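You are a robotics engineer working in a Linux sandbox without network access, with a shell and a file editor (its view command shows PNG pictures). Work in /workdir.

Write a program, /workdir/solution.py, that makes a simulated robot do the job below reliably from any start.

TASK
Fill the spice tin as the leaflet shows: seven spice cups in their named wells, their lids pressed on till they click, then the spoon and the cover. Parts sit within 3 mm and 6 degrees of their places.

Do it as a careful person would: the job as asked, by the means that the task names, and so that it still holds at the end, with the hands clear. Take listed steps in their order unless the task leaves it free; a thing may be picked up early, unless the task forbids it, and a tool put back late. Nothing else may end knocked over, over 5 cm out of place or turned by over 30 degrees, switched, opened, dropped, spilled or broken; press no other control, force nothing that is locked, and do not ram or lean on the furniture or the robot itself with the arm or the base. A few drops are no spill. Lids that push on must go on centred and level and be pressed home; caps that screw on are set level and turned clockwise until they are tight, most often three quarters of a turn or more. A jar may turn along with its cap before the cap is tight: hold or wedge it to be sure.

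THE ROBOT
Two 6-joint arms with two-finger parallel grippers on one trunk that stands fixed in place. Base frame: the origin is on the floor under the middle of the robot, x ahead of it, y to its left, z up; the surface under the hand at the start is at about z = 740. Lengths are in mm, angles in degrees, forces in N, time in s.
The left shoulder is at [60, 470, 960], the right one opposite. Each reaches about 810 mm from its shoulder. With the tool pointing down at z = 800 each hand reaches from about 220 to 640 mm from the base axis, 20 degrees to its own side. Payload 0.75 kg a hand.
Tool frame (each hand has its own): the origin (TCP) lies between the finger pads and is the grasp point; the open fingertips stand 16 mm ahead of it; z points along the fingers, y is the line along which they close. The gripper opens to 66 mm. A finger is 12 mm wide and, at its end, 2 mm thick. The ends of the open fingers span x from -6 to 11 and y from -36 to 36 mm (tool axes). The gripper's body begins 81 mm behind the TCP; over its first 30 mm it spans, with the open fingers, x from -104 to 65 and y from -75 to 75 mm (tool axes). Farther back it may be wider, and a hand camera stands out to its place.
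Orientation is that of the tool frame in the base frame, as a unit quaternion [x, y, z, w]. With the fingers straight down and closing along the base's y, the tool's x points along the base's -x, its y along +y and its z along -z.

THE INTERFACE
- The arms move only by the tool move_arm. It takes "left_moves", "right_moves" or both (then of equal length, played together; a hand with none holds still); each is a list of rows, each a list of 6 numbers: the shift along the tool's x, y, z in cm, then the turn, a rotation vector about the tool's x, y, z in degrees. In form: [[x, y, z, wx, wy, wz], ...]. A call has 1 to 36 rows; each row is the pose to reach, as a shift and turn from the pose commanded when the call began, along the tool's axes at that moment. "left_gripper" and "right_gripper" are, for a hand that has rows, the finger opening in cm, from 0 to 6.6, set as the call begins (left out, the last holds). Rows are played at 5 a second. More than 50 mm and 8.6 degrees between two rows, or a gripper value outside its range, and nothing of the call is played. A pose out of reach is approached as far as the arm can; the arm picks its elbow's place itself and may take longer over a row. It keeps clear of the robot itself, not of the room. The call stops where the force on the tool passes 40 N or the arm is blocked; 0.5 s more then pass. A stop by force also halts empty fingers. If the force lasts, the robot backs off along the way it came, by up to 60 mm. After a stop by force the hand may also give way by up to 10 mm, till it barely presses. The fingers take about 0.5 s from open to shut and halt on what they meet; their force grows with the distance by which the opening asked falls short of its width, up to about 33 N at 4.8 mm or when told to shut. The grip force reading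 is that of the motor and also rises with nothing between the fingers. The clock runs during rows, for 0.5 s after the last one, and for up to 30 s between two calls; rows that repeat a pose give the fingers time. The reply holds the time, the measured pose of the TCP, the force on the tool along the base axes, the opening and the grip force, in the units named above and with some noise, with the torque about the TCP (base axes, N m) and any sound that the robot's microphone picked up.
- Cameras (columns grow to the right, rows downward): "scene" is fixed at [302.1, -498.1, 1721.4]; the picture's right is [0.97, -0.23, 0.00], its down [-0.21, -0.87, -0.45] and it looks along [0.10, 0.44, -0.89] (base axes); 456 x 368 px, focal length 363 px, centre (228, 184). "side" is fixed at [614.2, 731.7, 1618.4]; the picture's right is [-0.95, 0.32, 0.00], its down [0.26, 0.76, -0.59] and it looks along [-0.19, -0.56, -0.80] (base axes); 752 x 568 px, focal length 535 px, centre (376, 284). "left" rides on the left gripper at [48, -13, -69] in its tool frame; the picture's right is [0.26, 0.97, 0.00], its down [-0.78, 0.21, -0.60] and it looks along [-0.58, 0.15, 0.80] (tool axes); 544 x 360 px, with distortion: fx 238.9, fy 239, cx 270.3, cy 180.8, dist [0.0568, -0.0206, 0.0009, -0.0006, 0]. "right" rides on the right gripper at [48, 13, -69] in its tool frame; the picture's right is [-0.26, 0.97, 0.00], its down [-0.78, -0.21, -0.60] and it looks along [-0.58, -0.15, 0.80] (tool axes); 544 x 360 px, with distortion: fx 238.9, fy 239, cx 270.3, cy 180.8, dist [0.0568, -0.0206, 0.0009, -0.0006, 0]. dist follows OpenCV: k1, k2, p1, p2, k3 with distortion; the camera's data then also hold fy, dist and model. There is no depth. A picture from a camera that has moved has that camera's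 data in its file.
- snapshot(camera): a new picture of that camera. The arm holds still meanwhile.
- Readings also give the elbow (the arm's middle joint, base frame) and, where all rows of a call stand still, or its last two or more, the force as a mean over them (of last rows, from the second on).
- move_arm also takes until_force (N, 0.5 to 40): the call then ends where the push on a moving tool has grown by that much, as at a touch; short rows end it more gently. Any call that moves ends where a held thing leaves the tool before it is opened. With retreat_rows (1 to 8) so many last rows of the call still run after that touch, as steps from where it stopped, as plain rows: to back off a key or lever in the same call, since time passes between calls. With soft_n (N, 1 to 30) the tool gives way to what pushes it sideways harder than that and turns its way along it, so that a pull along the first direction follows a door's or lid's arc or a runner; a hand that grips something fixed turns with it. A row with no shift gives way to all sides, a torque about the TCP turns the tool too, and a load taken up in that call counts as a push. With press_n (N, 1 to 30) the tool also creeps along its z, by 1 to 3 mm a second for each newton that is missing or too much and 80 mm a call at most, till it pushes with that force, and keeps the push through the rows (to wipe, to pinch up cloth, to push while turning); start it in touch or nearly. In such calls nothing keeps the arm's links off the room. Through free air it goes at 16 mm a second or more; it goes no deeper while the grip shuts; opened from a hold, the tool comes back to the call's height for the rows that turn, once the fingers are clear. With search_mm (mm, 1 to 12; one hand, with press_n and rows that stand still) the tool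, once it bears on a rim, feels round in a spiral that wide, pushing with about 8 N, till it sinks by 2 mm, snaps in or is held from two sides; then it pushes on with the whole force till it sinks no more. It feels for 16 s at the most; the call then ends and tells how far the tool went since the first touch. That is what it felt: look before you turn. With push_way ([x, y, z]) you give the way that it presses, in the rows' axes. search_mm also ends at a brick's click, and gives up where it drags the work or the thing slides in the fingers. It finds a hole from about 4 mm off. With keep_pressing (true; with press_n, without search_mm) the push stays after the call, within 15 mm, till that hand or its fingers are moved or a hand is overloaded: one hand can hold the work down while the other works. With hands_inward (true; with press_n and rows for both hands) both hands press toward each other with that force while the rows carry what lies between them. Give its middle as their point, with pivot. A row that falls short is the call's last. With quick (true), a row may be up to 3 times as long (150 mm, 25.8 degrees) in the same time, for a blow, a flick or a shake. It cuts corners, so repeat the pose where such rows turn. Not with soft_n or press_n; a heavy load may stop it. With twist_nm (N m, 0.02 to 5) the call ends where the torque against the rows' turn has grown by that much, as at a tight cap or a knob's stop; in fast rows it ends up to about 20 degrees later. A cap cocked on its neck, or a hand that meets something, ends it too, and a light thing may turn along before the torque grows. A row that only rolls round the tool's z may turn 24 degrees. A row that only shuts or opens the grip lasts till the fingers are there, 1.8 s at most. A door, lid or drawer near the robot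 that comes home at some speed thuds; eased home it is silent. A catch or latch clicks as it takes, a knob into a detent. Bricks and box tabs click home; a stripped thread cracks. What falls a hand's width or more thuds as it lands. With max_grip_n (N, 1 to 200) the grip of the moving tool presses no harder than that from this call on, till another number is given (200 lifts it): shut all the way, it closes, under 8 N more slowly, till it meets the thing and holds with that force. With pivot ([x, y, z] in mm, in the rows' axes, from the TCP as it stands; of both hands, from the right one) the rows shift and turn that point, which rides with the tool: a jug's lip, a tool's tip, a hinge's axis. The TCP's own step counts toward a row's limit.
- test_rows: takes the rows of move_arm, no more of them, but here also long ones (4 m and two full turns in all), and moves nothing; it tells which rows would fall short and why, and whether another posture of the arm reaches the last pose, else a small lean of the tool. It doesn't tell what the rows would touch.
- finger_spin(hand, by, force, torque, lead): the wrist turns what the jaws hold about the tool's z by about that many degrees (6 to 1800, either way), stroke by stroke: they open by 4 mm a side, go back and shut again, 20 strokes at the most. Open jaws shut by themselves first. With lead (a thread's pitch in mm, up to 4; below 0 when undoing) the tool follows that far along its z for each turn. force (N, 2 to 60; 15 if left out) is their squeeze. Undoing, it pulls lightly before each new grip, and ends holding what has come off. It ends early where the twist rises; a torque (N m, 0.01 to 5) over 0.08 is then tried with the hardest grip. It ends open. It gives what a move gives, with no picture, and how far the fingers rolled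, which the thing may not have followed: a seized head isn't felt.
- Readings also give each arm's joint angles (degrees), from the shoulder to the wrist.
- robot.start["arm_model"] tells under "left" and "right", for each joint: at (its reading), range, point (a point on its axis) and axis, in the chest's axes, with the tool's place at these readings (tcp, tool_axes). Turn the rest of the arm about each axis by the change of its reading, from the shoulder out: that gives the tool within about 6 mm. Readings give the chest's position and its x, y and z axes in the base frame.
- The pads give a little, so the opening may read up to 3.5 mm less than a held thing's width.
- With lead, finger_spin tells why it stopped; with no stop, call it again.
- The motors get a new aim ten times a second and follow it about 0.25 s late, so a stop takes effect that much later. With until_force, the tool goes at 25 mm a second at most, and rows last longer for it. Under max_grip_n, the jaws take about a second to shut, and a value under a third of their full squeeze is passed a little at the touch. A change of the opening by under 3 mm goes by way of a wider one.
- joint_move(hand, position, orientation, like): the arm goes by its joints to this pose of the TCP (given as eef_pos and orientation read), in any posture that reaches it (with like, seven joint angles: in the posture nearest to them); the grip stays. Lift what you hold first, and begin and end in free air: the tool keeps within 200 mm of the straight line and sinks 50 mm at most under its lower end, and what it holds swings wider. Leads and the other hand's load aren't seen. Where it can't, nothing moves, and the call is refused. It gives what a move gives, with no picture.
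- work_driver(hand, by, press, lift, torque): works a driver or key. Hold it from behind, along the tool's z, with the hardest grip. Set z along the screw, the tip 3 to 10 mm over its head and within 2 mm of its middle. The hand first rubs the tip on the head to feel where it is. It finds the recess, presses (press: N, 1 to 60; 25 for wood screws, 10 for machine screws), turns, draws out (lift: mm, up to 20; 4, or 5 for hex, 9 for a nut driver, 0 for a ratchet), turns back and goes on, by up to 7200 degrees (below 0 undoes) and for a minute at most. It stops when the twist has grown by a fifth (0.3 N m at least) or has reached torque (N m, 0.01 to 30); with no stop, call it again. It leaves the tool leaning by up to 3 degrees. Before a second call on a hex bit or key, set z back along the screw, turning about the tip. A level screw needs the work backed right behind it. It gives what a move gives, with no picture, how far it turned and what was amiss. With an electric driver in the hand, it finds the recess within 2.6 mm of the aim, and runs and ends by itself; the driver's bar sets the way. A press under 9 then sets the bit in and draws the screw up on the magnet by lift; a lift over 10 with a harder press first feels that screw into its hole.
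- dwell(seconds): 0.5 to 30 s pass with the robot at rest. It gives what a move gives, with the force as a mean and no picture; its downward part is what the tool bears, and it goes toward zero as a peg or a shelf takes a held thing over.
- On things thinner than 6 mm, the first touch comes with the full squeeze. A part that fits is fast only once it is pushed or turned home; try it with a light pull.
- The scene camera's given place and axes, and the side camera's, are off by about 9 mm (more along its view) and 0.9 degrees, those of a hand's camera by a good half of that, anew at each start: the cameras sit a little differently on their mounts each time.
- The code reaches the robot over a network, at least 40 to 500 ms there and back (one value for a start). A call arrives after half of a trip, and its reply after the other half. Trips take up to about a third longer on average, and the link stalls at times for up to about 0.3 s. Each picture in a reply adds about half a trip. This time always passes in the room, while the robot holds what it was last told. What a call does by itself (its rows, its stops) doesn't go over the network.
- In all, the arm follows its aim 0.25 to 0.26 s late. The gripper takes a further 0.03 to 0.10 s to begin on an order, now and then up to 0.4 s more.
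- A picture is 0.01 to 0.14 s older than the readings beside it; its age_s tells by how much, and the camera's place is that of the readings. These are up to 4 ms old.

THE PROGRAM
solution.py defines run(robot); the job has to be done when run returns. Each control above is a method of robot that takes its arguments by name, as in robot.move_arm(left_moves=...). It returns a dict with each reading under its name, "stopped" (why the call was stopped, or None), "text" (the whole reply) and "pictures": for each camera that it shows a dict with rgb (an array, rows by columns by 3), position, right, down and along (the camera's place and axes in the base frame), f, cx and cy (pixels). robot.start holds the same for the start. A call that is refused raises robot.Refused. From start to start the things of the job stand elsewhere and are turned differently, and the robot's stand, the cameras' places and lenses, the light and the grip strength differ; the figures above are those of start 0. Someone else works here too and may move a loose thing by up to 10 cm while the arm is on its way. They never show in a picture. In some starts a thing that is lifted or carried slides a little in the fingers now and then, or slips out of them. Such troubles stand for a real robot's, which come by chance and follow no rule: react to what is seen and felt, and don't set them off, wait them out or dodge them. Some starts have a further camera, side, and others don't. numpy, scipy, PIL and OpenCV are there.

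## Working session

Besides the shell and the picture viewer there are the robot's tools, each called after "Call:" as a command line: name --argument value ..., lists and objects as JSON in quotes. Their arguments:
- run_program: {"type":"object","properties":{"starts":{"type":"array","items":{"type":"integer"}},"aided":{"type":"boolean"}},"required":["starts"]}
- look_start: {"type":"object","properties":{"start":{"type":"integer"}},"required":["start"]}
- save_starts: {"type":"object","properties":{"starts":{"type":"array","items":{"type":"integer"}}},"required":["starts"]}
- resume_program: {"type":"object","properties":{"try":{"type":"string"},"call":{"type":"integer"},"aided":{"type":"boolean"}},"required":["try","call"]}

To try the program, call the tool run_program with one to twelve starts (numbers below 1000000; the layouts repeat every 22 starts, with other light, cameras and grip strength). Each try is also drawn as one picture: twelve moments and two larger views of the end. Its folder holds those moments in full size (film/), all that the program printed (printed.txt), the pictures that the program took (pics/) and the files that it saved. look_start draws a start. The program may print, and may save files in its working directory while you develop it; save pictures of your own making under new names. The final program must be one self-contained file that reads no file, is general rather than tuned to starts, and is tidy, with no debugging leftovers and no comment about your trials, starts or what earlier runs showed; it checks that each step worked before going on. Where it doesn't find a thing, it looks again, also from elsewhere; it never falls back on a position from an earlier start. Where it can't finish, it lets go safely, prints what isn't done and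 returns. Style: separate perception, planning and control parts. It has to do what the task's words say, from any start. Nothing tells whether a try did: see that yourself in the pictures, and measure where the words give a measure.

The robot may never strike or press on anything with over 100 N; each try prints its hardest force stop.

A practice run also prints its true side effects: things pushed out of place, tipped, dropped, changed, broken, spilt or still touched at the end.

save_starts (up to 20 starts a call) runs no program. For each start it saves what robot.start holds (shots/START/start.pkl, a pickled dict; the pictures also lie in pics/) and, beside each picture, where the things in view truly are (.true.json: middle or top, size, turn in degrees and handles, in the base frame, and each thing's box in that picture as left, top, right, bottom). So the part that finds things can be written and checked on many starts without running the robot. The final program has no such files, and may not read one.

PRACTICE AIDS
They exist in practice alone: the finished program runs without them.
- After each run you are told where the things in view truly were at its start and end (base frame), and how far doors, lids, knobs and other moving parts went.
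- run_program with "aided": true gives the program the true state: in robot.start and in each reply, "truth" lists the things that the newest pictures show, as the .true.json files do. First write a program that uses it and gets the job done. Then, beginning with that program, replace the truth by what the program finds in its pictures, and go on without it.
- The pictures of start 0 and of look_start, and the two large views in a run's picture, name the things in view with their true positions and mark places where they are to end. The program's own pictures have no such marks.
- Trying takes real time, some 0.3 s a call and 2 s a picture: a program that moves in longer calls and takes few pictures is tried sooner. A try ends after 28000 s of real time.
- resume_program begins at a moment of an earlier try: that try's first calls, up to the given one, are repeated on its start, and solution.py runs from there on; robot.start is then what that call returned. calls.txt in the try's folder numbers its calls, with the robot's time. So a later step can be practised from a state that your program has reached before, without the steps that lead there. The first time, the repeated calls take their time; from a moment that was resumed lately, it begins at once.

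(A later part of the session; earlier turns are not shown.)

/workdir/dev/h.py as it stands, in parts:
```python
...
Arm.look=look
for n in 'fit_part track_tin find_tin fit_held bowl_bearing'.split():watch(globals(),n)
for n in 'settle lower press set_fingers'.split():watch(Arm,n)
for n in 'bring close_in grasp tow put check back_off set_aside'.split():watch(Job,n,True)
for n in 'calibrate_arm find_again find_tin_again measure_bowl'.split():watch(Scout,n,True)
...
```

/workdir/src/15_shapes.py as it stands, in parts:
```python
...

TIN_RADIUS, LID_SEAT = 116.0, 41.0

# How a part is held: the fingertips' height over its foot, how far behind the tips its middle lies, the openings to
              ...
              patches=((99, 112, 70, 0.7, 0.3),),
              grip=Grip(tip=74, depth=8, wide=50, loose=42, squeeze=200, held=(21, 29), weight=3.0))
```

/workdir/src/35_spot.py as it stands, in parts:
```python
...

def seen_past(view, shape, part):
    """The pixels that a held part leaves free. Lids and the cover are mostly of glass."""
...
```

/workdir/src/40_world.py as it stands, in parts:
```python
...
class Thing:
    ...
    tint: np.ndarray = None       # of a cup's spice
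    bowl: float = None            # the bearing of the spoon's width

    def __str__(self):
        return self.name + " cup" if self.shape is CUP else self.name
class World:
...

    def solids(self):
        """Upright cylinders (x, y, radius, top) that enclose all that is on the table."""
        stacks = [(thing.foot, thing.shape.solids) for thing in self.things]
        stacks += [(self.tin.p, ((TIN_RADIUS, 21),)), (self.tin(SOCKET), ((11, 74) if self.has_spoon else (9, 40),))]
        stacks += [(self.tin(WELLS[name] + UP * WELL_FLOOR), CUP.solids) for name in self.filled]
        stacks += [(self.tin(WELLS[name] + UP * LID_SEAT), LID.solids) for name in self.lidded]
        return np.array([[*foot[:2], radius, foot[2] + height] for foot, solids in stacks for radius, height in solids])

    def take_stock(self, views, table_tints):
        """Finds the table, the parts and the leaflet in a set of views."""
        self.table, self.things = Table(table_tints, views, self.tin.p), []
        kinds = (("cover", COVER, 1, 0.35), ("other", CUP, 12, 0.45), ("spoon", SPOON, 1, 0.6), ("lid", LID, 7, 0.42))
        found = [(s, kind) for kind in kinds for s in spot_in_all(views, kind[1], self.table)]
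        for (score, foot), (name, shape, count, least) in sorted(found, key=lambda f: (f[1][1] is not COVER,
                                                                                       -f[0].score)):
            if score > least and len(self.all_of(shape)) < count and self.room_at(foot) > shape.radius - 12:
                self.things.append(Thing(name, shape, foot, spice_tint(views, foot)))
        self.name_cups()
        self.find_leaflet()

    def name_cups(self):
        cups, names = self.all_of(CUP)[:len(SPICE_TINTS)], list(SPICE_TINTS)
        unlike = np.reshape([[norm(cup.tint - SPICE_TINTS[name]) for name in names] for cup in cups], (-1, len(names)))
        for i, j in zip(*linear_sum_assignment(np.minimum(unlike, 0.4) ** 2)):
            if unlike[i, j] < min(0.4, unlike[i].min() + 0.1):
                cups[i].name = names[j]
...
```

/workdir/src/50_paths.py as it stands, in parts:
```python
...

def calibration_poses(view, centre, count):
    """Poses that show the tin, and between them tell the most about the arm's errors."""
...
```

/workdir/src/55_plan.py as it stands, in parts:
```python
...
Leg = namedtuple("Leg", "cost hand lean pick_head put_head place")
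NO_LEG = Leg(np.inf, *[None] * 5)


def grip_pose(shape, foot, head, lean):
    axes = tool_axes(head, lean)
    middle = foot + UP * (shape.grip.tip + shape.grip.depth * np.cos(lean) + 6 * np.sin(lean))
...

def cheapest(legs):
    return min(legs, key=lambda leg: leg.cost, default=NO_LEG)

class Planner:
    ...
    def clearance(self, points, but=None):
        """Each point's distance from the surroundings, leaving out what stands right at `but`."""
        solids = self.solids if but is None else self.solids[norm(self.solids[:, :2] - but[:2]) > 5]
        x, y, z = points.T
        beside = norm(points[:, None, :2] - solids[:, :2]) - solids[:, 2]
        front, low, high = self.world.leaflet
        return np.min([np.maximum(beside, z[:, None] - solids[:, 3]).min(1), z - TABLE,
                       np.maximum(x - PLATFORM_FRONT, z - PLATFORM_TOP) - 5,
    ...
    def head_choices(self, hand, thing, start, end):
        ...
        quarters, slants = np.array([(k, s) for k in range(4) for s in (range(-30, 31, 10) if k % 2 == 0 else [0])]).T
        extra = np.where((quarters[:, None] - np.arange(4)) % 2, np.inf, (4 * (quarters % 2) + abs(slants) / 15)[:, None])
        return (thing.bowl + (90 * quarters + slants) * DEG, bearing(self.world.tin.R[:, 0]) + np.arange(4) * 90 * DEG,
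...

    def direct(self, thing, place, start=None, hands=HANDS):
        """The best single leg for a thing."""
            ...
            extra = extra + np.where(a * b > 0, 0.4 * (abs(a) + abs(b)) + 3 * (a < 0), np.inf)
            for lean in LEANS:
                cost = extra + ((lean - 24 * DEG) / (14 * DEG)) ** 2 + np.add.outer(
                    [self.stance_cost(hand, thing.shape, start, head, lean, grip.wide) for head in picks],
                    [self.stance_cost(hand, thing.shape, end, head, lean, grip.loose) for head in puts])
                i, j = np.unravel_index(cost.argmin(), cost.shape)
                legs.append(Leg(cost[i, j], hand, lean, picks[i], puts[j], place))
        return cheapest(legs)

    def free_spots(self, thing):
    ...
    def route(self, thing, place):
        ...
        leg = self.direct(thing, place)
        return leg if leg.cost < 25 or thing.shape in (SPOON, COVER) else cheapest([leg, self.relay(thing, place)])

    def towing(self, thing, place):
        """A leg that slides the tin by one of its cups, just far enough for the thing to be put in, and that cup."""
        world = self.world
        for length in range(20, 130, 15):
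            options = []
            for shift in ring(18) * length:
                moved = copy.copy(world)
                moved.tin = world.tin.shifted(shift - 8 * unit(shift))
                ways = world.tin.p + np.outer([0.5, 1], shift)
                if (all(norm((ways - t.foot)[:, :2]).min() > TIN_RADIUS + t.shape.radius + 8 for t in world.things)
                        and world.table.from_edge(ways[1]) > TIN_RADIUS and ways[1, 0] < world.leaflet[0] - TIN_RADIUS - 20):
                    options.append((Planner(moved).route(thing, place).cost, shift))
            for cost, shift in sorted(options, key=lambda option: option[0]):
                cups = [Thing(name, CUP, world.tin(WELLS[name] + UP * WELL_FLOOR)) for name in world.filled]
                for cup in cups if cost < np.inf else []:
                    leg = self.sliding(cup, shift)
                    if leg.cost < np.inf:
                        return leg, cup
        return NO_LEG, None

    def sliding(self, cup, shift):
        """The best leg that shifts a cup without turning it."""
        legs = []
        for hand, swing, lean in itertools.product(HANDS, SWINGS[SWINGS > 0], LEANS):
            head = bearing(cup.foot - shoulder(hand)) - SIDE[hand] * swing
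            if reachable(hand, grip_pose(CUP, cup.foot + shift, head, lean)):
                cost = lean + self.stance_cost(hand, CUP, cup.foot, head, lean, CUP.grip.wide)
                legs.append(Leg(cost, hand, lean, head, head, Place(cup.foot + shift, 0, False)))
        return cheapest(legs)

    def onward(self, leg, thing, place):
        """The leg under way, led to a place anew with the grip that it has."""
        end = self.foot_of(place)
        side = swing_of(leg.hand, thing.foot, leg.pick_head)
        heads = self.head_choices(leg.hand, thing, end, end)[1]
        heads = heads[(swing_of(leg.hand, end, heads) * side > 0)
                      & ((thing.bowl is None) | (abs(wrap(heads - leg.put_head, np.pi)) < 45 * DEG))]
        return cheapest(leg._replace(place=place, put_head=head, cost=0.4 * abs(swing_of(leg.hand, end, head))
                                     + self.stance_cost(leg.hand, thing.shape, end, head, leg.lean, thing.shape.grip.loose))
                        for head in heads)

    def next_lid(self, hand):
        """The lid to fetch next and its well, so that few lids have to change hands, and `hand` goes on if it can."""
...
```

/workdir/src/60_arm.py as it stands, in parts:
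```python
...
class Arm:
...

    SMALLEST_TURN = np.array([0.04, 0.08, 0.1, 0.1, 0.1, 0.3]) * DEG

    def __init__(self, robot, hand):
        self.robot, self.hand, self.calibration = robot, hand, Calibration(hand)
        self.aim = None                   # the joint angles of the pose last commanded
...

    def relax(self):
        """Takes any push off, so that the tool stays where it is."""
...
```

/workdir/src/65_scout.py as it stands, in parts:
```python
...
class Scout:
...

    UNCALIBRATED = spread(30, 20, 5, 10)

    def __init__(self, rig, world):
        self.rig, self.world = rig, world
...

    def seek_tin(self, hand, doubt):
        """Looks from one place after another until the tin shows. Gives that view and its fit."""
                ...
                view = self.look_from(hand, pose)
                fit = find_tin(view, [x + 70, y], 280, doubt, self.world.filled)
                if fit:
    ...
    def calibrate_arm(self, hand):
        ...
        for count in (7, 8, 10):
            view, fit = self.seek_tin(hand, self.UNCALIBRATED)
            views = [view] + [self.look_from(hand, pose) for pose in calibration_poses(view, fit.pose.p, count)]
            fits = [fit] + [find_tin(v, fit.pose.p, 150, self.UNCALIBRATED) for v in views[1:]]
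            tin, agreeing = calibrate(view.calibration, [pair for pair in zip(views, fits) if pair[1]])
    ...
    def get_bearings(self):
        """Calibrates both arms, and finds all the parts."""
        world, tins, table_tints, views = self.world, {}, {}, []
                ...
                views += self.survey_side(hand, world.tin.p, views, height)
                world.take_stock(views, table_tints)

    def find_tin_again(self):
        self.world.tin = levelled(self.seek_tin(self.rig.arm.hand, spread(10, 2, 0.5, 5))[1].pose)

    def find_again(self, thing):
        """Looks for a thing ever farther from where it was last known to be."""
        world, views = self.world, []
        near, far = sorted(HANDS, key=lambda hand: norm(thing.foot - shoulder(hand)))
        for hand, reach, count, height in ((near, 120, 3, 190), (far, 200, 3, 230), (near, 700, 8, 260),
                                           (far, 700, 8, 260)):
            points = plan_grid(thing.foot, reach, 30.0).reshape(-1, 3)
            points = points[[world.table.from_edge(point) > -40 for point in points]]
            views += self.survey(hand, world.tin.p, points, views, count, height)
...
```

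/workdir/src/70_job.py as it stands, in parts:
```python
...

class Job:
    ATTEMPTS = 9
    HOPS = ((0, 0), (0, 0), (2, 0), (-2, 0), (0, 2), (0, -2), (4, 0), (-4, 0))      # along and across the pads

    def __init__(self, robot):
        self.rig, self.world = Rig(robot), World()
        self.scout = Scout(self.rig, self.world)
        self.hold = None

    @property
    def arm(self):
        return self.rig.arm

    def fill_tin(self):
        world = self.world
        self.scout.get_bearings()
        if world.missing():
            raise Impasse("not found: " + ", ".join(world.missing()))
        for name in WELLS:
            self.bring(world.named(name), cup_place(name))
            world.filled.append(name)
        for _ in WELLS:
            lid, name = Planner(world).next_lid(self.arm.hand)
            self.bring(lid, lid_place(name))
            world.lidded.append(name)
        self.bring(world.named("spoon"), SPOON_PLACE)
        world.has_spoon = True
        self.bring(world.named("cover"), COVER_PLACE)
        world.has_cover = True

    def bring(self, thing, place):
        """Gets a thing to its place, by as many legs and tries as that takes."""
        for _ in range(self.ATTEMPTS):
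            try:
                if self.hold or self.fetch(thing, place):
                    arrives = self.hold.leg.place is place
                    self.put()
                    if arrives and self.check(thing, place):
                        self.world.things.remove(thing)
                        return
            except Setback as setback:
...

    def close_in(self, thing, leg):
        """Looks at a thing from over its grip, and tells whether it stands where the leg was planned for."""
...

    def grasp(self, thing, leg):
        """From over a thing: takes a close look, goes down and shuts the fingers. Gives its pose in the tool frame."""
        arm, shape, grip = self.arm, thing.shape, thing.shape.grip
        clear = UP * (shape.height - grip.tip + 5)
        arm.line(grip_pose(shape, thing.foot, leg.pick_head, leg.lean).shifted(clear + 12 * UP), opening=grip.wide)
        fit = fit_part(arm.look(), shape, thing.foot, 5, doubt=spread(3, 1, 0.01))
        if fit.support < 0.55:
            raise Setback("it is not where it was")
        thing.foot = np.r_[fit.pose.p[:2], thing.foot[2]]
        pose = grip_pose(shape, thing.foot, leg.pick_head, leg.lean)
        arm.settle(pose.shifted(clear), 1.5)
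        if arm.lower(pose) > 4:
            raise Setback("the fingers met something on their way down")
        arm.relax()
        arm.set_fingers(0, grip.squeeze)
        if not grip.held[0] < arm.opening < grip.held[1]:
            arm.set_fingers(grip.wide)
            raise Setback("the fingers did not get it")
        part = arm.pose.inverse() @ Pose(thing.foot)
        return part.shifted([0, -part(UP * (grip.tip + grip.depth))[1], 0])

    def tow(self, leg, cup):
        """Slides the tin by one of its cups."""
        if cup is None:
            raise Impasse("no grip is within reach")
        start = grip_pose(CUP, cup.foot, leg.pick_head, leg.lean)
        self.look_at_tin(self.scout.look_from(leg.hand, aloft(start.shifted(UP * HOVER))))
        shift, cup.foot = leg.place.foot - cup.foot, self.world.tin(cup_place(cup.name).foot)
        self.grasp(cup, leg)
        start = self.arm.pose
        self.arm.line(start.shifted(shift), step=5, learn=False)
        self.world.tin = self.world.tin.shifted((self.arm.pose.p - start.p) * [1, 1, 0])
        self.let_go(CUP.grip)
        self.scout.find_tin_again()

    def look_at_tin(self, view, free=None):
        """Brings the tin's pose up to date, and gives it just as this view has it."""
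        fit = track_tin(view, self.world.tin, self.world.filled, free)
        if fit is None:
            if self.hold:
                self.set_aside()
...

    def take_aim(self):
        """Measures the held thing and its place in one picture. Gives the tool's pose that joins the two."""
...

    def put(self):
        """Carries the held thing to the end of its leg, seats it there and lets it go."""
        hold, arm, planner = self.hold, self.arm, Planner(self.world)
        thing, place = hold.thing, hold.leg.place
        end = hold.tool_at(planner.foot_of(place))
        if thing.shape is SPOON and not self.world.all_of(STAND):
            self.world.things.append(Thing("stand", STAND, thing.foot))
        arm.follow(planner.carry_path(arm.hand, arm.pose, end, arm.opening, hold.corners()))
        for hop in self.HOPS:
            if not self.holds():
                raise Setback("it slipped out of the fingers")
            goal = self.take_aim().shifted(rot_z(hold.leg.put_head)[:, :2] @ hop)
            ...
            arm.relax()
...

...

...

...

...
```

```bash
cd /workdir/dev && python - <<'E'
from ed import ed
ed('15','''TIN_RADIUS, LID_SEAT = 116.0, 41.0
''','''TIN_RADIUS, RIM_RADIUS, TRAY_TOP, LID_SEAT = 116.0, 109.8, 18.0, 41.0
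''',
'''held=(21, 29), weight=3.0))
''','''held=(21, 29), weight=3.0))
RIM = Shape(1.2, 28.4, solids=(), rings=(), patches=(),
            grip=Grip(tip=20.5, depth=2, wide=16, loose=16, squeeze=200, held=(-1, 6), weight=0))
''')
ed('35','''def seen_past(''','''def socket_is_filled(view, tin):
    """The empty socket's hole is much darker than its brim."""
    hole, brim = (np.median(sample(view.image, view.project(tin(SOCKET + ring(24) * radius + UP * 39))).mean(-1))
                  for radius in (2.5, 7))
    return hole > 0.65 * brim


def seen_past(''')
ed('40','''    bowl: float = None            # the bearing of the spoon's width
''','''    bowl: float = None            # the bearing of the spoon's width
    in_place: bool = False
''',
'''("lid", LID, 7, 0.42))
        found = [(s, kind) for kind in kinds for s in spot_in_all(views, kind[1], self.table)]
        for (score, foot), (name, shape, count, least) in sorted(found, key=lambda f: (f[1][1] is not COVER,
                                                                                       -f[0].score)):
''','''("lid", LID, 7, 0.4))
        found = [(s.score, s.point, *kind) for kind in kinds for s in spot_in_all(views, kind[1], self.table)]
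        for score, foot, name, shape, count, least in sorted(found, key=lambda f: (f[2] != "cover", -f[0])):
''',
("    def solids(self):","    def take_stock"),
'''    def solids(self):
        """Upright rings (x, y, mean radius, half thickness, top) that enclose all that is on the table."""
        stacks = [(thing.foot, thing.shape.solids) for thing in self.things]
        stacks += [(self.tin.p, [(TIN_RADIUS, TRAY_TOP)]), (self.tin(SOCKET), [(10, 74 if self.has_spoon else 40)])]
        stacks += [(self.tin(WELLS[name] + UP * WELL_FLOOR), CUP.solids) for name in self.filled]
        stacks += [(self.tin(WELLS[name] + UP * LID_SEAT), LID.solids) for name in self.lidded]
        return np.array([[*foot[:2], 0, radius, foot[2] + height] for foot, stack in stacks for radius, height in stack]
                        + [[*self.tin.p[:2], RIM_RADIUS, RIM.radius, TABLE + RIM.height]])

    def take_up(self, thing):
        self.things.remove(thing)
        if thing.shape is SPOON and not self.named("stand"):
            self.things.append(Thing("stand", STAND, thing.foot))

    def set_down(self, thing, foot, in_place=False):
        """Unless it is in its place, the spoon is taken to be back in its stand."""
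        thing.foot, thing.in_place = foot, in_place
        if thing.shape is SPOON and not in_place:
            stand = self.named("stand")
            thing.foot, thing.bowl = stand.foot, None
            self.things.remove(stand)
        if not in_place:
            self.things.append(thing)

''')
ed('50','''def calibration_poses(''','''def vantage_path(view, free, centre):
    """Takes the tool up and back, without tilting it, to where the most of the tin shows in the free pixels."""
    hand, start = view.calibration.hand, view.tool
    marks, homeward = at_height(centre, 35) + np.vstack([ring(24) * 108, ring(12) * 55]), shoulder(hand) - start.p
    poses = [start.shifted(UP * rise - heading(bearing(start.R[:, 0])) * back + heading(bearing(homeward)) * home)
             for rise, back, home in itertools.product((60, 110), range(0, 161, 40), (0, 50))]
    goal = max((pose for pose in poses if reachable(hand, pose)), default=start, key=lambda pose: (
        plain_sight(view.foreseen_from(pose), marks, free).mean() - norm(pose.p - start.p) / 800))
    corner = start.shifted((goal.p - start.p) * [0.15, 0.15, 1])
    return straight_path(hand, start, corner) + straight_path(hand, corner, goal)


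def calibration_poses(''')
ed('55',
("        solids = self.solids if but is None","        front, low, high"),
'''        def beside(places):
            return abs(norm(places[..., None, :2] - self.solids[:, :2]) - self.solids[:, 2])

        x, y, z = points.T
        gaps = np.maximum(beside(points) - self.solids[:, 3], z[:, None] - self.solids[:, 4])
''',
"np.min([np.maximum(beside, z[:, None] - solids[:, 3]).min(1), z - TABLE,","np.min([(gaps if but is None else gaps[:, beside(but) > 5]).min(1), z - TABLE,",
("        extra = np.where((quarters[:, None]","    def direct("),
'''        extra = np.where((quarters[:, None] - np.arange(4)) % 2, np.inf, 0)
        extra += (4 * (quarters % 2) + abs(slants) / 15)[:, None]
        puts = bearing(self.world.tin.R[:, 0]) + np.arange(4) * 90 * DEG
        return thing.bowl + (90 * quarters + slants) * DEG, puts, extra

''',
("    def towing(","    def next_lid("),
'''    def towing(self, thing, place):
        """A leg that slides the tin just far enough for the thing to be put in, and the shift that this gives it."""
        for length in range(20, 130, 15):
            options = []
            for way in ring(18):
                leg = self.sliding(way * length) if self.tin_has_room(way * length) else NO_LEG
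                if leg.cost < np.inf:
                    moved = copy.copy(self.world)
                    moved.tin = moved.tin.shifted(way * (length - 10))
                    options.append((leg.cost + Planner(moved).route(thing, place).cost, leg, way * length))
            cost, leg, shift = min(options, key=lambda option: option[0], default=(np.inf, None, None))
            if cost < np.inf:
                return leg, shift
        return NO_LEG, None

    def tin_has_room(self, shift):
        world = self.world
        track = world.tin.p + np.outer([0.5, 1], shift)
        return (all(norm((track - t.foot)[:, :2]).min() > TIN_RADIUS + t.shape.radius + 8 for t in world.things)
                and world.table.from_edge(track[1]) > TIN_RADIUS and track[1, 0] < world.leaflet[0] - TIN_RADIUS - 20)

    def sliding(self, shift):
        """The best pinch on the tin's rim to pull it along by; the leg's place is that of the pinch."""
        legs = []
        for hand, slant, side, lean in itertools.product(HANDS, range(-30, 31, 10), (-90, 90), LEANS):
            around = bearing(shift) + slant * DEG
            foot, head = self.world.tin.p + RIM_RADIUS * heading(around), around + side * DEG
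            if reachable(hand, grip_pose(RIM, foot + shift, head, lean)):
                cost = abs(slant) / 8 + 3 * lean + self.stance_cost(hand, RIM, foot, head, lean, RIM.grip.wide)
                legs.append(Leg(cost, hand, lean, head, head, Place(self.world.tin.inverse()(foot), 0, True)))
        return cheapest(legs)

    def onward(self, hold, place):
        """The leg under way, led to a place anew with the grip that it has."""
        leg, thing, end, legs = hold.leg, hold.thing, self.foot_of(place), []
        for head in self.head_choices(leg.hand, thing, end, end)[1]:
            swing = swing_of(leg.hand, end, head)
            faces_right = thing.bowl is None or abs(wrap(head - leg.put_head, np.pi)) < 45 * DEG
            if faces_right and swing * swing_of(leg.hand, thing.foot, leg.pick_head) > 0:
                cost = self.stance_cost(leg.hand, thing.shape, end, head, leg.lean, thing.shape.grip.loose)
                legs.append(leg._replace(cost=cost + 0.4 * abs(swing), put_head=head, place=place))
        return cheapest(legs)

    def parking(self, hold):
        """The leg under way, led to a free spot near where it began. The spoon goes back into its stand."""
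        thing = hold.thing
        spots = [] if thing.shape is SPOON else self.free_spots(thing)
        for foot in sorted(spots, key=lambda foot: norm(foot - thing.foot)):
            leg = self.onward(hold, Place(foot, 0, False))
            if leg.cost < np.inf:
                return leg
        return hold.leg._replace(put_head=hold.leg.pick_head, place=Place(thing.foot, 19, False))

''')
ed('60','''    def relax(self):''','''    def drag(self, shift):
        """Slides a heavy thing over the table, pulling the harder the farther the tool stays behind."""
        start, pull = self.pose, np.zeros(3)
        for share in [*np.linspace(0, 1, int(norm(shift) / 10) + 2)[1:], 1, 1]:
            goal = start.shifted(share * shift)
            q = inverse(self.hand, goal)
            self.follow([q + self.bend(q, pull)] * 2, learn=False)
            J = jacobian(self.hand, q)[:2]
            pull[:2] += 0.7 * np.linalg.solve(J / STIFFNESS @ J.T, (goal.p - self.pose.p)[:2])
            pull *= self.HARDEST_PULL / max(norm(pull), self.HARDEST_PULL)

    def relax(self):''',
'''0.1, 0.1, 0.1, 0.3]) * DEG

''','''0.1, 0.1, 0.1, 0.3]) * DEG
    HARDEST_PULL = 14.0

''')
ed('65','''    UNCALIBRATED = spread(30, 20, 5, 10)

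''','',
"def seek_tin(self, hand, doubt):","def seek_tin(self, hand):",
"280, doubt, self.world.filled)","280)",
"self.seek_tin(hand, self.UNCALIBRATED)","self.seek_tin(hand)",
"150, self.UNCALIBRATED)","150)",
'''                world.take_stock(views, table_tints)
''','''                world.take_stock(views, table_tints)
        return not world.missing()
''',
'''"""Calibrates both arms, and finds all the parts."""''','''"""Calibrates both arms and looks for the parts. Tells whether all were found."""''',
("    def find_tin_again(","    def find_again("),
'''    def find_tin_again(self):
        world = self.world
        for hand in sorted(HANDS, key=lambda hand: hand != self.rig.arm.hand):
            views = self.survey(hand, world.tin.p, plan_grid(world.tin.p, 180, 30.0).reshape(-1, 3), [], 3, 220)
            fits = [fit for fit in (track_tin(view, world.tin, world.filled, view.free) for view in views) if fit]
            if fits:
                world.tin = levelled(max(fits, key=lambda fit: fit.support * fit.seen).pose)
                return
        raise Impasse("the tin is not to be found")

''')
ed('70',
("class Job:","    def close_in("),
'''class Job:
    HOPS = ((0, 0), (0, 0), (2, 0), (-2, 0), (0, 2), (0, -2), (4, 0), (-4, 0))      # along and across the pads

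    def __init__(self, robot):
        self.rig, self.world = Rig(robot), World()
        self.scout = Scout(self.rig, self.world)
        self.hold = None

    @property
    def arm(self):
        return self.rig.arm

    def fill_tin(self):
        world = self.world
        if not self.persist(self.scout.get_bearings, 2):
            raise Impasse("not found: " + (", ".join(world.missing()) if world.tin else "tin"))
        for name in WELLS:
            self.bring(world.named(name), cup_place(name))
            world.filled.append(name)
        for _ in WELLS:
            lid, name = Planner(world).next_lid(self.arm.hand)
            self.bring(lid, lid_place(name))
            world.lidded.append(name)
        self.bring(world.named("spoon"), SPOON_PLACE)
        world.has_spoon = True
        self.bring(world.named("cover"), COVER_PLACE)
        world.has_cover = True

    def persist(self, step, times):
        """Repeats a step until it tells of success, and recovers from its setbacks. Tells whether that came about."""
        troubled = False
        for _ in range(times):
            try:
                if troubled:
                    self.recover()
                troubled = False
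                if step():
                    return True
            except Setback as setback:
                print("Setback: %s." % setback)
                troubled = True
        return False

    def bring(self, thing, place):
        """Gets a thing to its place, by as many legs and tries as that takes."""
        def advance():
            if thing.in_place:
                return self.check(thing, place)
            if self.hold:
                self.put()
            else:
                self.fetch(thing, place)
            return False

        if not self.persist(advance, 24):
            raise Impasse("the %s won't go to its place" % thing)

    def fetch(self, thing, place):
        """Plans the thing's next leg and takes hold of it, unless something else has to be done first."""
        if thing.shape is SPOON and thing.bowl is None:
            self.scout.measure_bowl(thing)
            return
        leg = Planner(self.world).route(thing, place)
        if leg.cost == np.inf:
            self.tow(thing, place)
        elif self.close_in(thing, leg):
            self.hold = Hold(thing, leg, self.grasp(thing, leg))
            self.arm.load = thing.shape.grip.weight
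            self.world.take_up(thing)

''',
("    def grasp(","    def take_aim("),
'''    def grasp(self, thing, leg):
        """From over a thing: takes a close look at it, and takes hold of it. Gives its pose in the tool frame."""
        arm, shape, grip = self.arm, thing.shape, thing.shape.grip
        arm.line(grip_pose(shape, thing.foot + UP * (shape.height - grip.tip + 17), leg.pick_head, leg.lean),
                 opening=grip.wide)
        fit = fit_part(arm.look(), shape, thing.foot, 5, doubt=spread(3, 1, 0.01))
        if fit.support < 0.55:
            raise Setback("the %s is not where it was" % thing)
        thing.foot = np.r_[fit.pose.p[:2], thing.foot[2]]
        self.pinch(shape, thing.foot, leg)
        part = arm.pose.inverse() @ Pose(thing.foot)
        return part.shifted([0, -part(UP * (grip.tip + grip.depth))[1], 0])

    def pinch(self, shape, foot, leg):
        """Lowers the open fingers round a shape and shuts them."""
        arm, grip, pose = self.arm, shape.grip, grip_pose(shape, foot, leg.pick_head, leg.lean)
        arm.settle(pose.shifted(UP * (shape.height - grip.tip + 5)), 1.5)
        if arm.lower(pose) > 4:
            raise Setback("the fingers met something on their way down")
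        arm.relax()
        arm.set_fingers(0, grip.squeeze)
        if not grip.held[0] < arm.opening < grip.held[1]:
            raise Setback("the fingers got no proper hold")

    def tow(self, thing, place):
        """Pulls the tin by its rim to where a thing's place is within reach."""
        leg, shift = Planner(self.world).towing(thing, place)
        if leg is NO_LEG:
            raise Impasse("the %s or its place is out of reach" % thing)
        planned = self.world.tin(leg.place.foot)
        view = self.scout.look_from(leg.hand, aloft(grip_pose(RIM, planned, leg.pick_head, leg.lean)))
        foot = self.look_at_tin(view, view.free)(leg.place.foot)
        if norm(foot - planned) < 10:
            self.arm.line(grip_pose(RIM, foot + UP * 50, leg.pick_head, leg.lean), opening=RIM.grip.wide)
            self.pinch(RIM, foot, leg)
            start = self.arm.pose
            self.arm.drag(shift)
            self.world.tin = self.world.tin.shifted((self.arm.pose.p - start.p) * [1, 1, 0])
            self.let_go(RIM.grip)
            view = self.arm.look()
            self.look_at_tin(view, view.free)

    def look_at_tin(self, view, free):
        """Brings the tin's pose up to date, stepping back if too little of it shows. Gives it just as it was seen."""
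        arm, world = self.arm, self.world
        fit = track_tin(view, world.tin, world.filled, free)
        if fit is None:
            path = [arm.q] + vantage_path(view, free, world.tin.p)
            arm.follow(path)
            fit = track_tin(arm.look(), world.tin, world.filled, free)
            arm.follow(path[::-1])
        if fit is None:
            if self.hold:
                self.set_aside()
            self.scout.find_tin_again()
            raise Setback("the tin was lost from sight")
        world.tin = levelled(fit.pose)
        return fit.pose

''',
("    def put(","    def seat("),
'''    def put(self):
        """Carries the held thing to the end of its leg, seats it there and lets it go."""
        hold, arm, planner = self.hold, self.arm, Planner(self.world)
        thing, place = hold.thing, hold.leg.place
        foot = planner.foot_of(place)
        end = hold.tool_at(foot)
        arm.follow(planner.carry_path(arm.hand, arm.pose, end, arm.opening, hold.corners()))
        for hop in self.HOPS:
            if not self.holds():
                raise Setback("the %s slipped out of the fingers" % thing)
            goal = self.take_aim()
            if norm((goal.p - end.p)[:2]) > 8:
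                raise Setback("the %s did not arrive over its place" % thing)
            goal = goal.shifted(rot_z(hold.leg.put_head)[:, :2] @ hop)
            arm.settle(goal.shifted(UP * (place.entry + 4)), 1 if place.entry else 3, hold.part.p)
            if self.seat(goal):
                self.world.set_down(thing, np.r_[(arm.pose @ hold.part).p[:2], foot[2]], place.in_tin)
                self.hold = None
                self.let_go(thing.shape.grip)
                return
            arm.relax()
            arm.line(goal.shifted(UP * (place.entry + 20)), step=8)
        if place.in_tin:
            self.set_aside()
        raise Setback("the %s does not go in" % thing)

''',
("    def check(",None),
'''    def check(self, thing, place):
        """Looks whether a thing that was let go sits in its place. If not, it is to be fetched again."""
        view, shape = self.arm.look(), thing.shape
        tin = self.world.tin if shape is COVER else self.look_at_tin(view, view.free)
        foot = tin(place.foot)
        if shape is LID:
            return True      # its click has told that it is home
        if shape is SPOON:
            seated = socket_is_filled(view, tin)
        else:
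            fit = fit_part(view, shape, foot, 8, rises=(0, 5, 10), doubt=spread(3, 3, 3))
            seated = fit.support > 0.55 and norm(fit.pose.p - foot) < 4 and tilt_of(fit.pose) * shape.radius < 2.5
            foot = fit.pose.p if fit.support > 0.55 else at_height(foot, 0)
        if not seated:
            self.world.set_down(thing, foot)
        return seated

    def holds(self):
        low, high = self.hold.thing.shape.grip.held
        return low - 2 < self.arm.opening < high + 2

    def set_aside(self):
        self.hold.leg = Planner(self.world).parking(self.hold)
        self.put()

    def recover(self):
        """After a setback: gets the hand into free air, finds what it has lost, and plans anew for what it holds."""
        arm = self.arm
        lost = self.hold.thing if self.hold and not self.holds() else None
        if lost:
            self.world.set_down(lost, at_height(arm.pose.p, 0))
            self.hold, arm.load = None, 0
        arm.relax()
        if not self.hold:
            arm.set_fingers(min(arm.opening + 10, 66))
        arm.line(aloft(arm.pose), step=12, learn=False)
        arm.get_in_step()
        if lost:
            self.scout.find_again(lost)
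        elif self.hold:
            planner, place = Planner(self.world), self.hold.leg.place
            leg = planner.onward(self.hold, place) if place.in_tin else NO_LEG
            self.hold.leg = leg if leg.cost < np.inf else planner.parking(self.hold)

    def stand_down(self):
        """Puts down what is held and takes the hand away."""
        if self.hold:
            self.set_aside()
        self.rig.rest()
        return True


def run(robot):
    job = Job(robot)
    for stage in (job.fill_tin, lambda: job.persist(job.stand_down, 4)):
        try:
            stage()
        except (Impasse, robot.Refused) as trouble:
            print("Giving up: %s." % trouble)
    print("Not done: " + "; ".join(job.world.undone()) if job.world.undone() else "The tin is filled and covered.")
''')
s=open('h.py').read().replace('back_off','recover').replace("'settle lower press set_fingers'","'settle lower press set_fingers drag'").replace('bowl_bearing','bowl_bearing socket_is_filled');open('h.py','w').write(s)
E
sh build.sh; python - <<'E'
from common import *
for n in range(22):
    T=truth(n);g=lambda k:[t for t in T if k in t['name']]
    print(n,len([t for t in T if t['name'].endswith(' cup')]),len(g('cup lid')),[(t['centre'][:2],t['yaw']) for k in ('spice tin','spoon','cover') for t in g(k)[:1]])
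E
```

```text
0 7 6 [([560.0, 84.0], -90.0), ([438.0, -70.0], -90.0), ([550.0, -210.0], -90.0)]
1 7 6 [([557.0, 55.0], -97.0), ([437.0, -117.0], -95.0), ([603.0, -228.0], -90.0)]
2 7 6 [([556.0, 8.0], 91.0), ([399.0, -149.0], -84.0), ([583.0, -338.0], -3.0)]
3 7 6 [([432.0, 56.0], -96.0), ([335.0, -152.0], -90.0), ([485.0, -269.0], -93.0)]
4 7 6 [([517.0, 71.0], -93.0), ([404.0, -106.0], -99.0), ([500.0, -260.0], -90.0)]
5 7 6 [([571.0, 12.0], -178.0), ([433.0, -193.0], -92.0), ([604.0, -309.0], -88.0)]
6 8 5 [([470.0, 150.0], -93.0), ([347.0, -65.0], -73.0), ([548.0, -240.0], 90.0)]
7 7 6 [([438.0, 40.0], -90.0), ([360.0, -118.0], -85.0), ([450.0, -260.0], -90.0)]
8 7 6 [([579.0, 106.0], -92.0), ([438.0, -79.0], -74.0), ([571.0, -323.0], -68.0)]
9 7 6 [([608.0, 149.0], -87.0), ([488.0, -20.0], -90.0), ([623.0, -181.0], -83.0)]
10 7 6 [([500.0, -36.0], 177.0), ([405.0, -203.0], -97.0), ([526.0, -427.0], 17.0)]
11 7 6 [([480.0, 159.0], 91.0), ([460.0, -15.0], -112.0), ([511.0, -187.0], 95.0)]
12 7 6 [([501.0, 100.0], -87.0), ([389.0, -86.0], -86.0), ([547.0, -192.0], 178.0)]
13 7 6 [([468.0, 90.0], -88.0), ([353.0, -72.0], -92.0), ([472.0, -241.0], -83.0)]
14 7 6 [([543.0, 9.0], -87.0), ([427.0, -192.0], -86.0), ([585.0, -317.0], -90.0)]
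15 7 6 [([513.0, -5.0], -95.0), ([384.0, -171.0], -95.0), ([598.0, -423.0], -79.0)]
16 7 6 [([504.0, 7.0], -87.0), ([432.0, -155.0], -80.0), ([500.0, -310.0], -90.0)]
17 7 6 [([487.0, 106.0], -93.0), ([446.0, -63.0], -116.0), ([554.0, -249.0], -91.0)]
18 7 6 [([577.0, 47.0], -94.0), ([419.0, -116.0], -85.0), ([538.0, -280.0], -97.0)]
19 7 6 [([470.0, -9.0], -87.0), ([338.0, -170.0], -90.0), ([480.0, -322.0], -95.0)]
20 7 6 [([486.0, -2.0], -86.0), ([374.0, -206.0], -108.0), ([533.0, -277.0], -92.0)]
21 7 6 [([440.0, 103.0], -90.0), ([399.0, -54.0], -99.0), ([491.0, -238.0], -91.0)]
```

```bash
cd /workdir/dev && python - <<'E'
from ed import ed
ed('70','''        self.hold = None

    @property''','''        self.hold = None
        self.troubled = False      # by a setback not yet recovered from

    @property''',
'''        troubled = False
        for _ in range(times):
            try:
                if troubled:
                    self.recover()
                troubled = False
''','''        for _ in range(times):
            try:
                if self.troubled:
                    self.recover()
                self.troubled = False
''','''                troubled = True''','''                self.troubled = True''')
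E
cat > t12.py <<'E'
from S import *
cv2.setNumThreads(1)
for n in range(int(sys.argv[1]),22,2):
    T=truth(n);w=World()
    for t in T:
        f=at_height(t['centre'],0);k=t['name']
        if k=='spice tin':w.tin=Pose(f,rot_z(t['yaw']*DEG))
        elif k=='cup lid':w.things.append(Thing('lid',LID,f))
        elif k=='tin cover':w.things.append(Thing('cover',COVER,f))
        elif k=='spice spoon':w.things.append(Thing('spoon',SPOON,f,bowl=t['yaw']*DEG))
        elif k.endswith(' cup'):w.things.append(Thing(k[:-4],CUP,f))
    F=np.array([t.foot for t in w.things]);w.table=object.__new__(Table);x0,x1,y0,y1=min(F[:,0].min()-25,w.tin.p[0]-240),w.tin.p[0]+330,F[:,1].min()-60,F[:,1].max()+60
    w.table.outline=np.array([[x0,y0,740],[x1,y0,740],[x1,y1,740],[x0,y1,740]]);w.leaflet=(w.tin.p[0]+155,w.tin.p[1]-250,w.tin.p[1]+200)
    o=[];t0=time.time();hand='left';worst=0
    def bring(t,pl):
        global hand,worst
        for _ in range(4):
            P=Planner(w);l=P.route(t,pl)
            if l.cost==np.inf:
                t1=time.time();l,s=P.towing(t,pl)
                if s is None:o.append('FAIL'+t.name);w.take_up(t);return
                w.tin=w.tin.shifted(s);o.append('TOW%s%s(c%d,l%d,%ds)'%(l.hand[0],s[:2].round(),l.cost,l.lean/DEG,time.time()-t1));continue
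            e=P.foot_of(l.place);w.take_up(t);hand=l.hand;a=grip_pose(t.shape,t.foot,l.pick_head,l.lean);b=grip_pose(t.shape,e,l.put_head,l.lean);P=Planner(w);ld=a.inverse()(t.foot+cylinder(*t.shape.solids[0]));q=P.carry_path(hand,a,b,50,ld)
            det=l.cost>14 or l.lean>45*DEG or t.shape in(SPOON,COVER)
            o.append('%s%d%s%s%s'%(l.hand[0].upper(),l.cost,'(%d,%d,%d)'%(round(l.lean/DEG),swing_of(hand,t.foot,l.pick_head)/DEG,swing_of(hand,e,l.put_head)/DEG) if det else '','' if l.place.in_tin else '>','' if all(map(in_range,q)) else '!!'))
            w.set_down(t,e,l.place.in_tin)
            if l.place.in_tin:return
    for k in WELLS:
        if w.named(k):bring(w.named(k),cup_place(k))
        w.filled.append(k)
    o.append('|')
    while w.all_of(LID):t,k=Planner(w).next_lid(hand);bring(t,lid_place(k));w.lidded.append(k)
    w.lidded=list(WELLS)
    o.append('|');bring(w.named('spoon'),SPOON_PLACE);w.has_spoon=True;bring(w.named('cover'),COVER_PLACE);print(n,round(time.time()-t0),' '.join(o))
E
python t12.py 0 > ../tmp/o0 & python t12.py 1 > ../tmp/o1; wait; cat ../tmp/o0 ../tmp/o1 | sort -n
```

```text
0 7 L3 L8 L7 L7 L6 L4 L4 | L4 L4 L4 L5 R5 R7 | L5(33,34,46) R9(50,47,12)
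1 7 L3 L8 L10 L7 L6 L4 L5 | L4 L4 L5 R5 R5 R9 | R6(33,41,30) R6(43,42,11)
2 17 L6 L8 L4 L5 L9 L15(33,24,18)> R10 L10> R6 | R4 R4 L4 L4 L5 L6 | TOWl[-66.  45.](c9,l6,5s) L11(43,12,50) R3(33,48,18)
3 10 L2 L5 L4 L5 L5 L4 L4 | L4 L4 L4 R4 R4 R5 | R5(22,40,21) R2(28,59,23)
4 10 L2 L6 L5 L6 L6 L10 L4 | L4 L4 L4 L5 R5 R6 | R6(28,34,31) R4(43,54,18)
5 34 L5 L10> R7 R5 L5 L5 L8 TOWl[-29.  20.](c7,l6,17s) L12 | L4 L5 L5 R4 R5 R6 | TOWr[-66. -68.](c9,l14,6s) R14(33,141,40) R1(22,36,29)
6 9 L2 L4 L3 L4 L5 L4 L4 | L4 L5 L9 R6 R6 | L5(22,21,48) R8(50,48,11)
7 12 L2 L4 L4 L5 L6 L4 L4 | L4 L4 L4 R4 R4 R4 | R5(22,45,29) R2(28,59,24)
8 11 L3 L7 L8 L6 L6 L4 L4 | L4 L4 L4 R8 R8 R11> L5 | L5(28,18,51) TOWl[-14. -32.](c8,l33,2s) R8(50,48,12)
9 9 L3 L9 L8 L6 L6 L4 L4 | L4 L4 L4 L5 L9 R13> L7 | L5(28,31,51) FAILcover
10 13 L4 L7> R3 R7 L5 L4 L8 L12> R9 | R4 R4 R4 R4 R5 L4 | R13(38,135,37) R1(28,59,30)
11 10 L2 L3 L4 L3 L5 L5 L6 | L4 L4 L4 L4 L5 R6 | L6(28,51,57) R11(57,42,12)
12 9 L2 L4 L4 L6 L6 L4 L4 | L4 L4 L4 R5 R5 R8 | L5(28,26,40) R6(43,48,11)
13 10 L2 L4 L4 L5 L5 L4 L4 | L4 L4 L4 L4 R4 R5 | L4(22,30,37) R3(38,60,18)
14 10 L4 L7 L13> R10 L11 L8 L4 L4 | L4 L4 L6 R4 R4 R6 | R5(22,56,42) R3(33,48,18)
15 8 R3 L7 L11 L9 L7 L4 L4 | L4 L4 R4 R4 R5 R5 | R4(22,42,32) R2(28,48,24)
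16 9 L3 L6 L8 L10 L7 L4 L4 | L4 L5 R4 R4 R4 R5 | R4(22,59,39) R2(28,59,24)
17 10 L2 L7 L4 L5 L6 L6 L4 | L4 L4 L4 R5 R5 R8 | R7(28,17,27) R5(43,48,18)
18 19 L4 L10 TOWl[-17.  11.](c6,l6,9s) L10 L8 L7 L4 L4 | L4 L4 L5 L7 R5 R6 | L7(38,26,49) R7(50,48,18)
19 10 L4 L5 L7 L11 L6 L4 L4 | L4 R4 R4 R5 R5 R5 | R4(22,42,38) R1(28,60,29)
20 9 L3 L5 R6 L11 L6 L4 L3 | L4 L4 R4 R4 R4 R5 | R5(22,31,40) R2(28,54,29)
21 10 L2 L4 L3 L3 L5 L4 L4 | L4 L4 L4 L4 R4 R5 | L5(22,41,38) R3(38,54,18)
```

```bash
cd /workdir/dev && python - <<'E'
from ed import ed
ed('55',
("            for lean in LEANS:\n                cost = extra","        return cheapest(legs)\n\n    def free_spots"),
'''            for lean in LEANS:
                putting = [self.stance_cost(hand, thing.shape, end, head, lean, grip.loose) for head in puts]
                if min(putting) < np.inf:
                    picking = [self.stance_cost(hand, thing.shape, start, head, lean, grip.wide) for head in picks]
                    cost = extra + ((lean - 24 * DEG) / (14 * DEG)) ** 2 + np.add.outer(picking, putting)
                    i, j = np.unravel_index(cost.argmin(), cost.shape)
                    legs.append(Leg(cost[i, j], hand, lean, picks[i], puts[j], place))
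''',
"thing.shape in (SPOON, COVER) else","thing.shape is SPOON else",
"for length in range(20, 130, 15):","for length in range(20, 150, 15):",
"for way in ring(18):","for way in ring(36):",
'''and world.table.from_edge(track[1]) > TIN_RADIUS and track[1, 0] < world.leaflet[0] - TIN_RADIUS - 20)''',
'''and world.table.from_edge(track[1]) > TIN_RADIUS - 10
                and track[1, 0] < world.leaflet[0] - TIN_RADIUS - 20)''',
("    def sliding(","    def onward("),
'''    def sliding(self, shift):
        """The best pinch on the tin's rim to pull it along by, or else to push it. The leg's place is the pinch's."""
        legs = []
        for hand, pushes, slant, side, lean in itertools.product(HANDS, (0, 1), range(-30, 31, 10), (-90, 90), LEANS):
            around = bearing(shift) + (180 + slant / 3 if pushes else slant) * DEG
            foot, head = self.world.tin.p + RIM_RADIUS * heading(around), around + side * DEG
            if reachable(hand, grip_pose(RIM, foot + shift, head, lean)):
                cost = self.stance_cost(hand, RIM, foot, head, lean, RIM.grip.wide)
                legs.append(Leg(cost + 8 * pushes + abs(slant) / 8 + 3 * lean, hand, lean, head, head,
                                Place(self.world.tin.inverse()(foot), 0, True)))
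        return cheapest(legs)

''')
E
python t12.py 0 > ../tmp/o0 & python t12.py 1 > ../tmp/o1; wait; cat ../tmp/o0 ../tmp/o1 | sort -n | grep "TOW\|FAIL"
```

```text
2 12 L6 L8 L4 L5 L9 L15(33,24,18)> R10 L10> R6 | R4 R4 L4 L4 L5 L6 | TOWr[-71.  36.](c10,l22,4s) L12(43,12,49) R2(33,48,24)
5 23 L5 L10> R7 R5 L5 L5 L8 TOWl[-31.  16.](c7,l6,6s) L12 | L4 L4 L5 R4 R4 R6 | TOWr[-80. -52.](c7,l6,9s) R14(28,141,38) R1(22,36,29)
8 8 L3 L7 L8 L6 L6 L4 L4 | L4 L4 L4 R8 R8 R11> L5 | L5(28,18,51) TOWl[-16. -31.](c8,l28,3s) R8(50,48,11)
9 48 L3 L9 L8 L6 L6 L4 L4 | L4 L4 L4 L5 L9 R13> L7 | L5(28,31,51) FAILcover
18 9 L4 L10 TOWl[-19.   6.](c6,l6,3s) L10 L8 L7 L4 L4 | L4 L4 L5 L7 R5 R6 | L7(38,26,48) R6(43,54,11)
```

```bash
cd /workdir/dev && sed -e 's/^for n in range.*/for n in [9]:/' -e '/^    o=\[\]/,$d' t12.py > t23.py && cat >> t23.py <<'E'
    c=w.named('cover');w.take_up(w.named('spoon'));w.things=[c,w.named('stand')];w.filled=w.lidded=list(WELLS);w.has_spoon=True
    P=Planner(w)
    for h in HANDS:
      for lean in LEANS:print(h,round(lean/DEG),[(round(s/DEG),round(x)) for s in SWINGS for x in [P.stance_cost(h,COVER,c.foot,bearing(c.foot-shoulder(h))-SIDE[h]*s,lean,50)] if x<99][:4])
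    t0=w.tin
    for dx in range(0,-141,-20):
        o=[]
        for dy in range(0,-141,-20):
            w.tin=t0.shifted([dx,dy,0]);l=Planner(w).direct(c,COVER_PLACE);w.tin=t0;s=np.array([dx,dy,0.])
            o.append('%3s%s%s'%(round(l.lean/DEG) if l.cost<99 else '-','r' if P.tin_has_room(s) else ' ','s' if P.sliding(s).cost<99 else ' '))
        print('%4d'%dx,*o)
    e=t0.p+[-60,-60,14]
    for lean in LEANS[-3:]:
        for s in (12,18,24,30):
            p=grip_pose(COVER,e,bearing(e-shoulder('right'))+s*DEG,lean);print(round(lean/DEG),s,inverse('right',p)/DEG,inverse('right',aloft(p.shifted(UP*HOVER)))/DEG)
E
python t23.py
```

```text
left 6 []
left 14 []
left 22 []
left 28 []
left 33 []
left 38 []
left 43 []
left 50 []
left 57 []
right 6 []
right 14 [(12, 5), (18, 5), (-12, 5), (-18, 5)]
right 22 [(12, 2), (18, 1), (24, 1), (30, 1)]
right 28 [(12, 2), (18, 1), (24, 1), (30, 1)]
right 33 [(12, 2), (18, 1), (24, 1), (30, 1)]
right 38 [(12, 2), (18, 1), (24, 1), (30, 1)]
right 43 [(18, 2), (24, 1), (30, 1), (36, 1)]
right 50 [(18, 3), (24, 2), (30, 1), (36, 1)]
right 57 [(18, 3), (24, 2), (30, 1), (36, 1)]
   0   -r    -rs   -rs   -rs   -rs  57 s  50 s  43 s
 -20   -r    -rs   -rs   -rs  57 s  50    43    43  
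 -40   -r    -r    -rs  57 s  50 s  43    43    38  
 -60   -r    -r   57 s  50 s  50 s  43 s  38 s  38 s
 -80   -r   57r   50    50 s  43 s  38 s  38 s  33 s
-100   -r   50r   50    43 s  38 s  38 s  33 s  33 s
-120  57r   50r   43    43    38 s  33 s  33 s  28 s
-140  50    43    43    38    33 s  33 s  28 s  28 s
43 12 [ 46.03  70.35  22.91  14.16  45.6  159.02] [ 46.03  68.16  11.22  11.75  59.12 162.93]
43 18 [ 44.68  76.15  11.22  18.74  53.33 151.92] [ 44.68  68.25  11.22  17.16  60.85 154.83]
43 24 [ 43.4   76.18  11.22  23.89  55.95 143.61] [ 43.4   68.36  11.22  22.09  63.15 147.15]
43 30 [ 42.23  76.22  11.22  28.33  59.07 135.97] [ 42.23  68.49  11.22  26.48  65.93 139.97]
50 12 [ 45.6   63.16  40.99  24.52  29.11 148.31] [ 45.6   57.93  34.91  18.44  39.65 155.64]
50 18 [ 44.05  65.33  36.62  31.63  34.53 137.95] [ 44.05  60.83  29.23  24.84  45.04 146.74]
50 24 [ 42.59  69.11  29.01  35.43  41.78 131.47] [ 42.59  69.43  12.08  27.78  55.99 143.01]
50 30 [ 41.27  77.93  11.22  35.66  53.33 130.46] [ 41.27  69.99  11.22  32.71  59.9  135.8 ]
57 12 [ 45.21  60.74  50.09  45.6   18.49 127.23] [ 45.21  53.57  47.44  30.77  26.28 143.22]
57 18 [ 43.48  62.54  46.43  51.51  25.19 118.04] [ 43.48  55.58  43.51  38.68  32.21 132.63]
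57 24 [ 41.87  65.35  40.71  53.1   32.71 113.62] [ 41.87  58.79  37.24  42.83  39.47 126.28]
57 30 [ 40.4   69.89  31.5   52.24  41.31 112.47] [ 40.4   64.41  26.14  44.11  48.57 123.91]
```

```bash
cd /workdir/dev && python - <<'E'
from ed import ed
ed('55',
'''NO_LEG = Leg(np.inf, *[None] * 5)
''','''NO_LEG = Leg(np.inf, *[None] * 5)

# A shift of the tin by a pinch on its rim. The leg's place is that of the pinch.
Slide = namedtuple("Slide", "cost leg shift")
''',
("    def towing(","    def tin_has_room("),
'''    def with_tin_shifted(self, shift):
        world = copy.copy(self.world)
        world.tin = world.tin.shifted(shift)
        return Planner(world)

    def towing(self, thing, place):
        """The first of one or two slides that take the tin just far enough for the thing to be put in."""
        shifts = [way * length for length in range(20, 150, 15) for way in ring(36) if self.tin_has_room(way * length)]
        slides, best = [self.sliding(shift) for shift in shifts], NO_LEG
        for shift, slide in zip(shifts, slides):
            if slide.cost < best.cost and self.helps(shift, thing, place):
                best = slide
        for shift in shifts:
            if best.cost == np.inf and self.helps(shift, thing, place):
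                best = cheapest(s._replace(cost=s.cost + self.with_tin_shifted(s.shift).sliding(shift - s.shift).cost)
                                for s in slides if s.cost < np.inf)
        return best

    def helps(self, shift, thing, place):
        return self.with_tin_shifted(shift - 10 * unit(shift)).route(thing, place).cost < np.inf

''',
("    def sliding(","    def onward("),
'''    def sliding(self, shift):
        """The best way to pull the tin along, or else to push it."""
        if not self.tin_has_room(shift):
            return NO_LEG
        tin, slides = self.world.tin, []
        for hand, pushes, slant, side, lean in itertools.product(HANDS, (0, 1), range(-24, 25, 8), (-90, 90), LEANS):
            around = bearing(shift) + (180 + slant / 3 if pushes else slant) * DEG
            foot, head = tin.p + RIM_RADIUS * heading(around), around + side * DEG
            if reachable(hand, grip_pose(RIM, foot + shift, head, lean)):
                leg = Leg(self.stance_cost(hand, RIM, foot, head, lean, RIM.grip.wide), hand, lean, head, head,
                          Place(tin.inverse()(foot), 0, True))
                slides.append(Slide(leg.cost + 3 * lean + 8 * pushes + abs(slant) / 6 + norm(shift) / 12, leg, shift))
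        return cheapest(slides)

''',
"np.outer([0.5, 1], shift)","np.outer([0.25, 0.5, 0.75, 1], shift)","track[1])","track[-1])","track[1, 0]","track[-1, 0]",
'''def cheapest(legs):
    return min(legs, key=lambda leg: leg.cost, default=NO_LEG)''','''def cheapest(options):
    return min(options, key=lambda option: option.cost, default=NO_LEG)''')
ed('70','''        leg, shift = Planner(self.world).towing(thing, place)
        if leg is NO_LEG:
            raise Impasse("the %s or its place is out of reach" % thing)
        planned = self.world.tin(leg.place.foot)
''','''        slide = Planner(self.world).towing(thing, place)
        if slide.cost == np.inf:
            raise Impasse("the %s or its place is out of reach" % thing)
        leg, planned = slide.leg, self.world.tin(slide.leg.place.foot)
''',"self.arm.drag(shift)","self.arm.drag(slide.shift)")
s=open('t12.py').read().replace("l,s=P.towing(t,pl)","l=P.towing(t,pl);l,s=(l.leg,l.shift) if l.cost<np.inf else (None,None)");open('t12.py','w').write(s)
E
sed -i 's/range(int(sys.argv\[1\]),22,2)/eval(sys.argv[1])/' t12.py; python t12.py 2,5,8,18 > ../tmp/o0 & python t12.py 9, > ../tmp/o1; wait; cat ../tmp/o0 ../tmp/o1 | sort -n ; sh build.sh
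```

```text
2 15 L6 L8 L4 L5 L9 L15(33,24,18)> R10 L10> R6 | R4 R4 L4 L4 L5 L6 | TOWr[-36. -71.](c6,l14,7s) R15(38,-37,-35) R1(28,48,30)
5 27 L5 L10> R7 R5 L5 L5 L8 TOWl[-31.  16.](c6,l6,8s) L12 | L4 L4 L5 R4 R4 R6 | TOWr[-80. -52.](c7,l6,12s) R14(28,141,38) R1(22,36,29)
8 14 L3 L7 L8 L6 L6 L4 L4 | L4 L4 L4 R8 R8 R11> L5 | L5(28,18,51) TOWl[-16. -31.](c7,l28,7s) R8(50,48,11)
9 149 L3 L9 L8 L6 L6 L4 L4 | L4 L4 L4 L5 L9 R13> L7 | L5(28,31,51) TOWl[-55.  59.](c6,l14,85s) TOWl[-57. -76.](c8,l6,58s) R8(50,41,12)
18 11 L4 L10 TOWl[-18.   9.](c6,l6,5s) L10 L8 L7 L4 L4 | L4 L4 L5 L7 R5 R6 | L7(38,26,49) R6(43,54,11)
```

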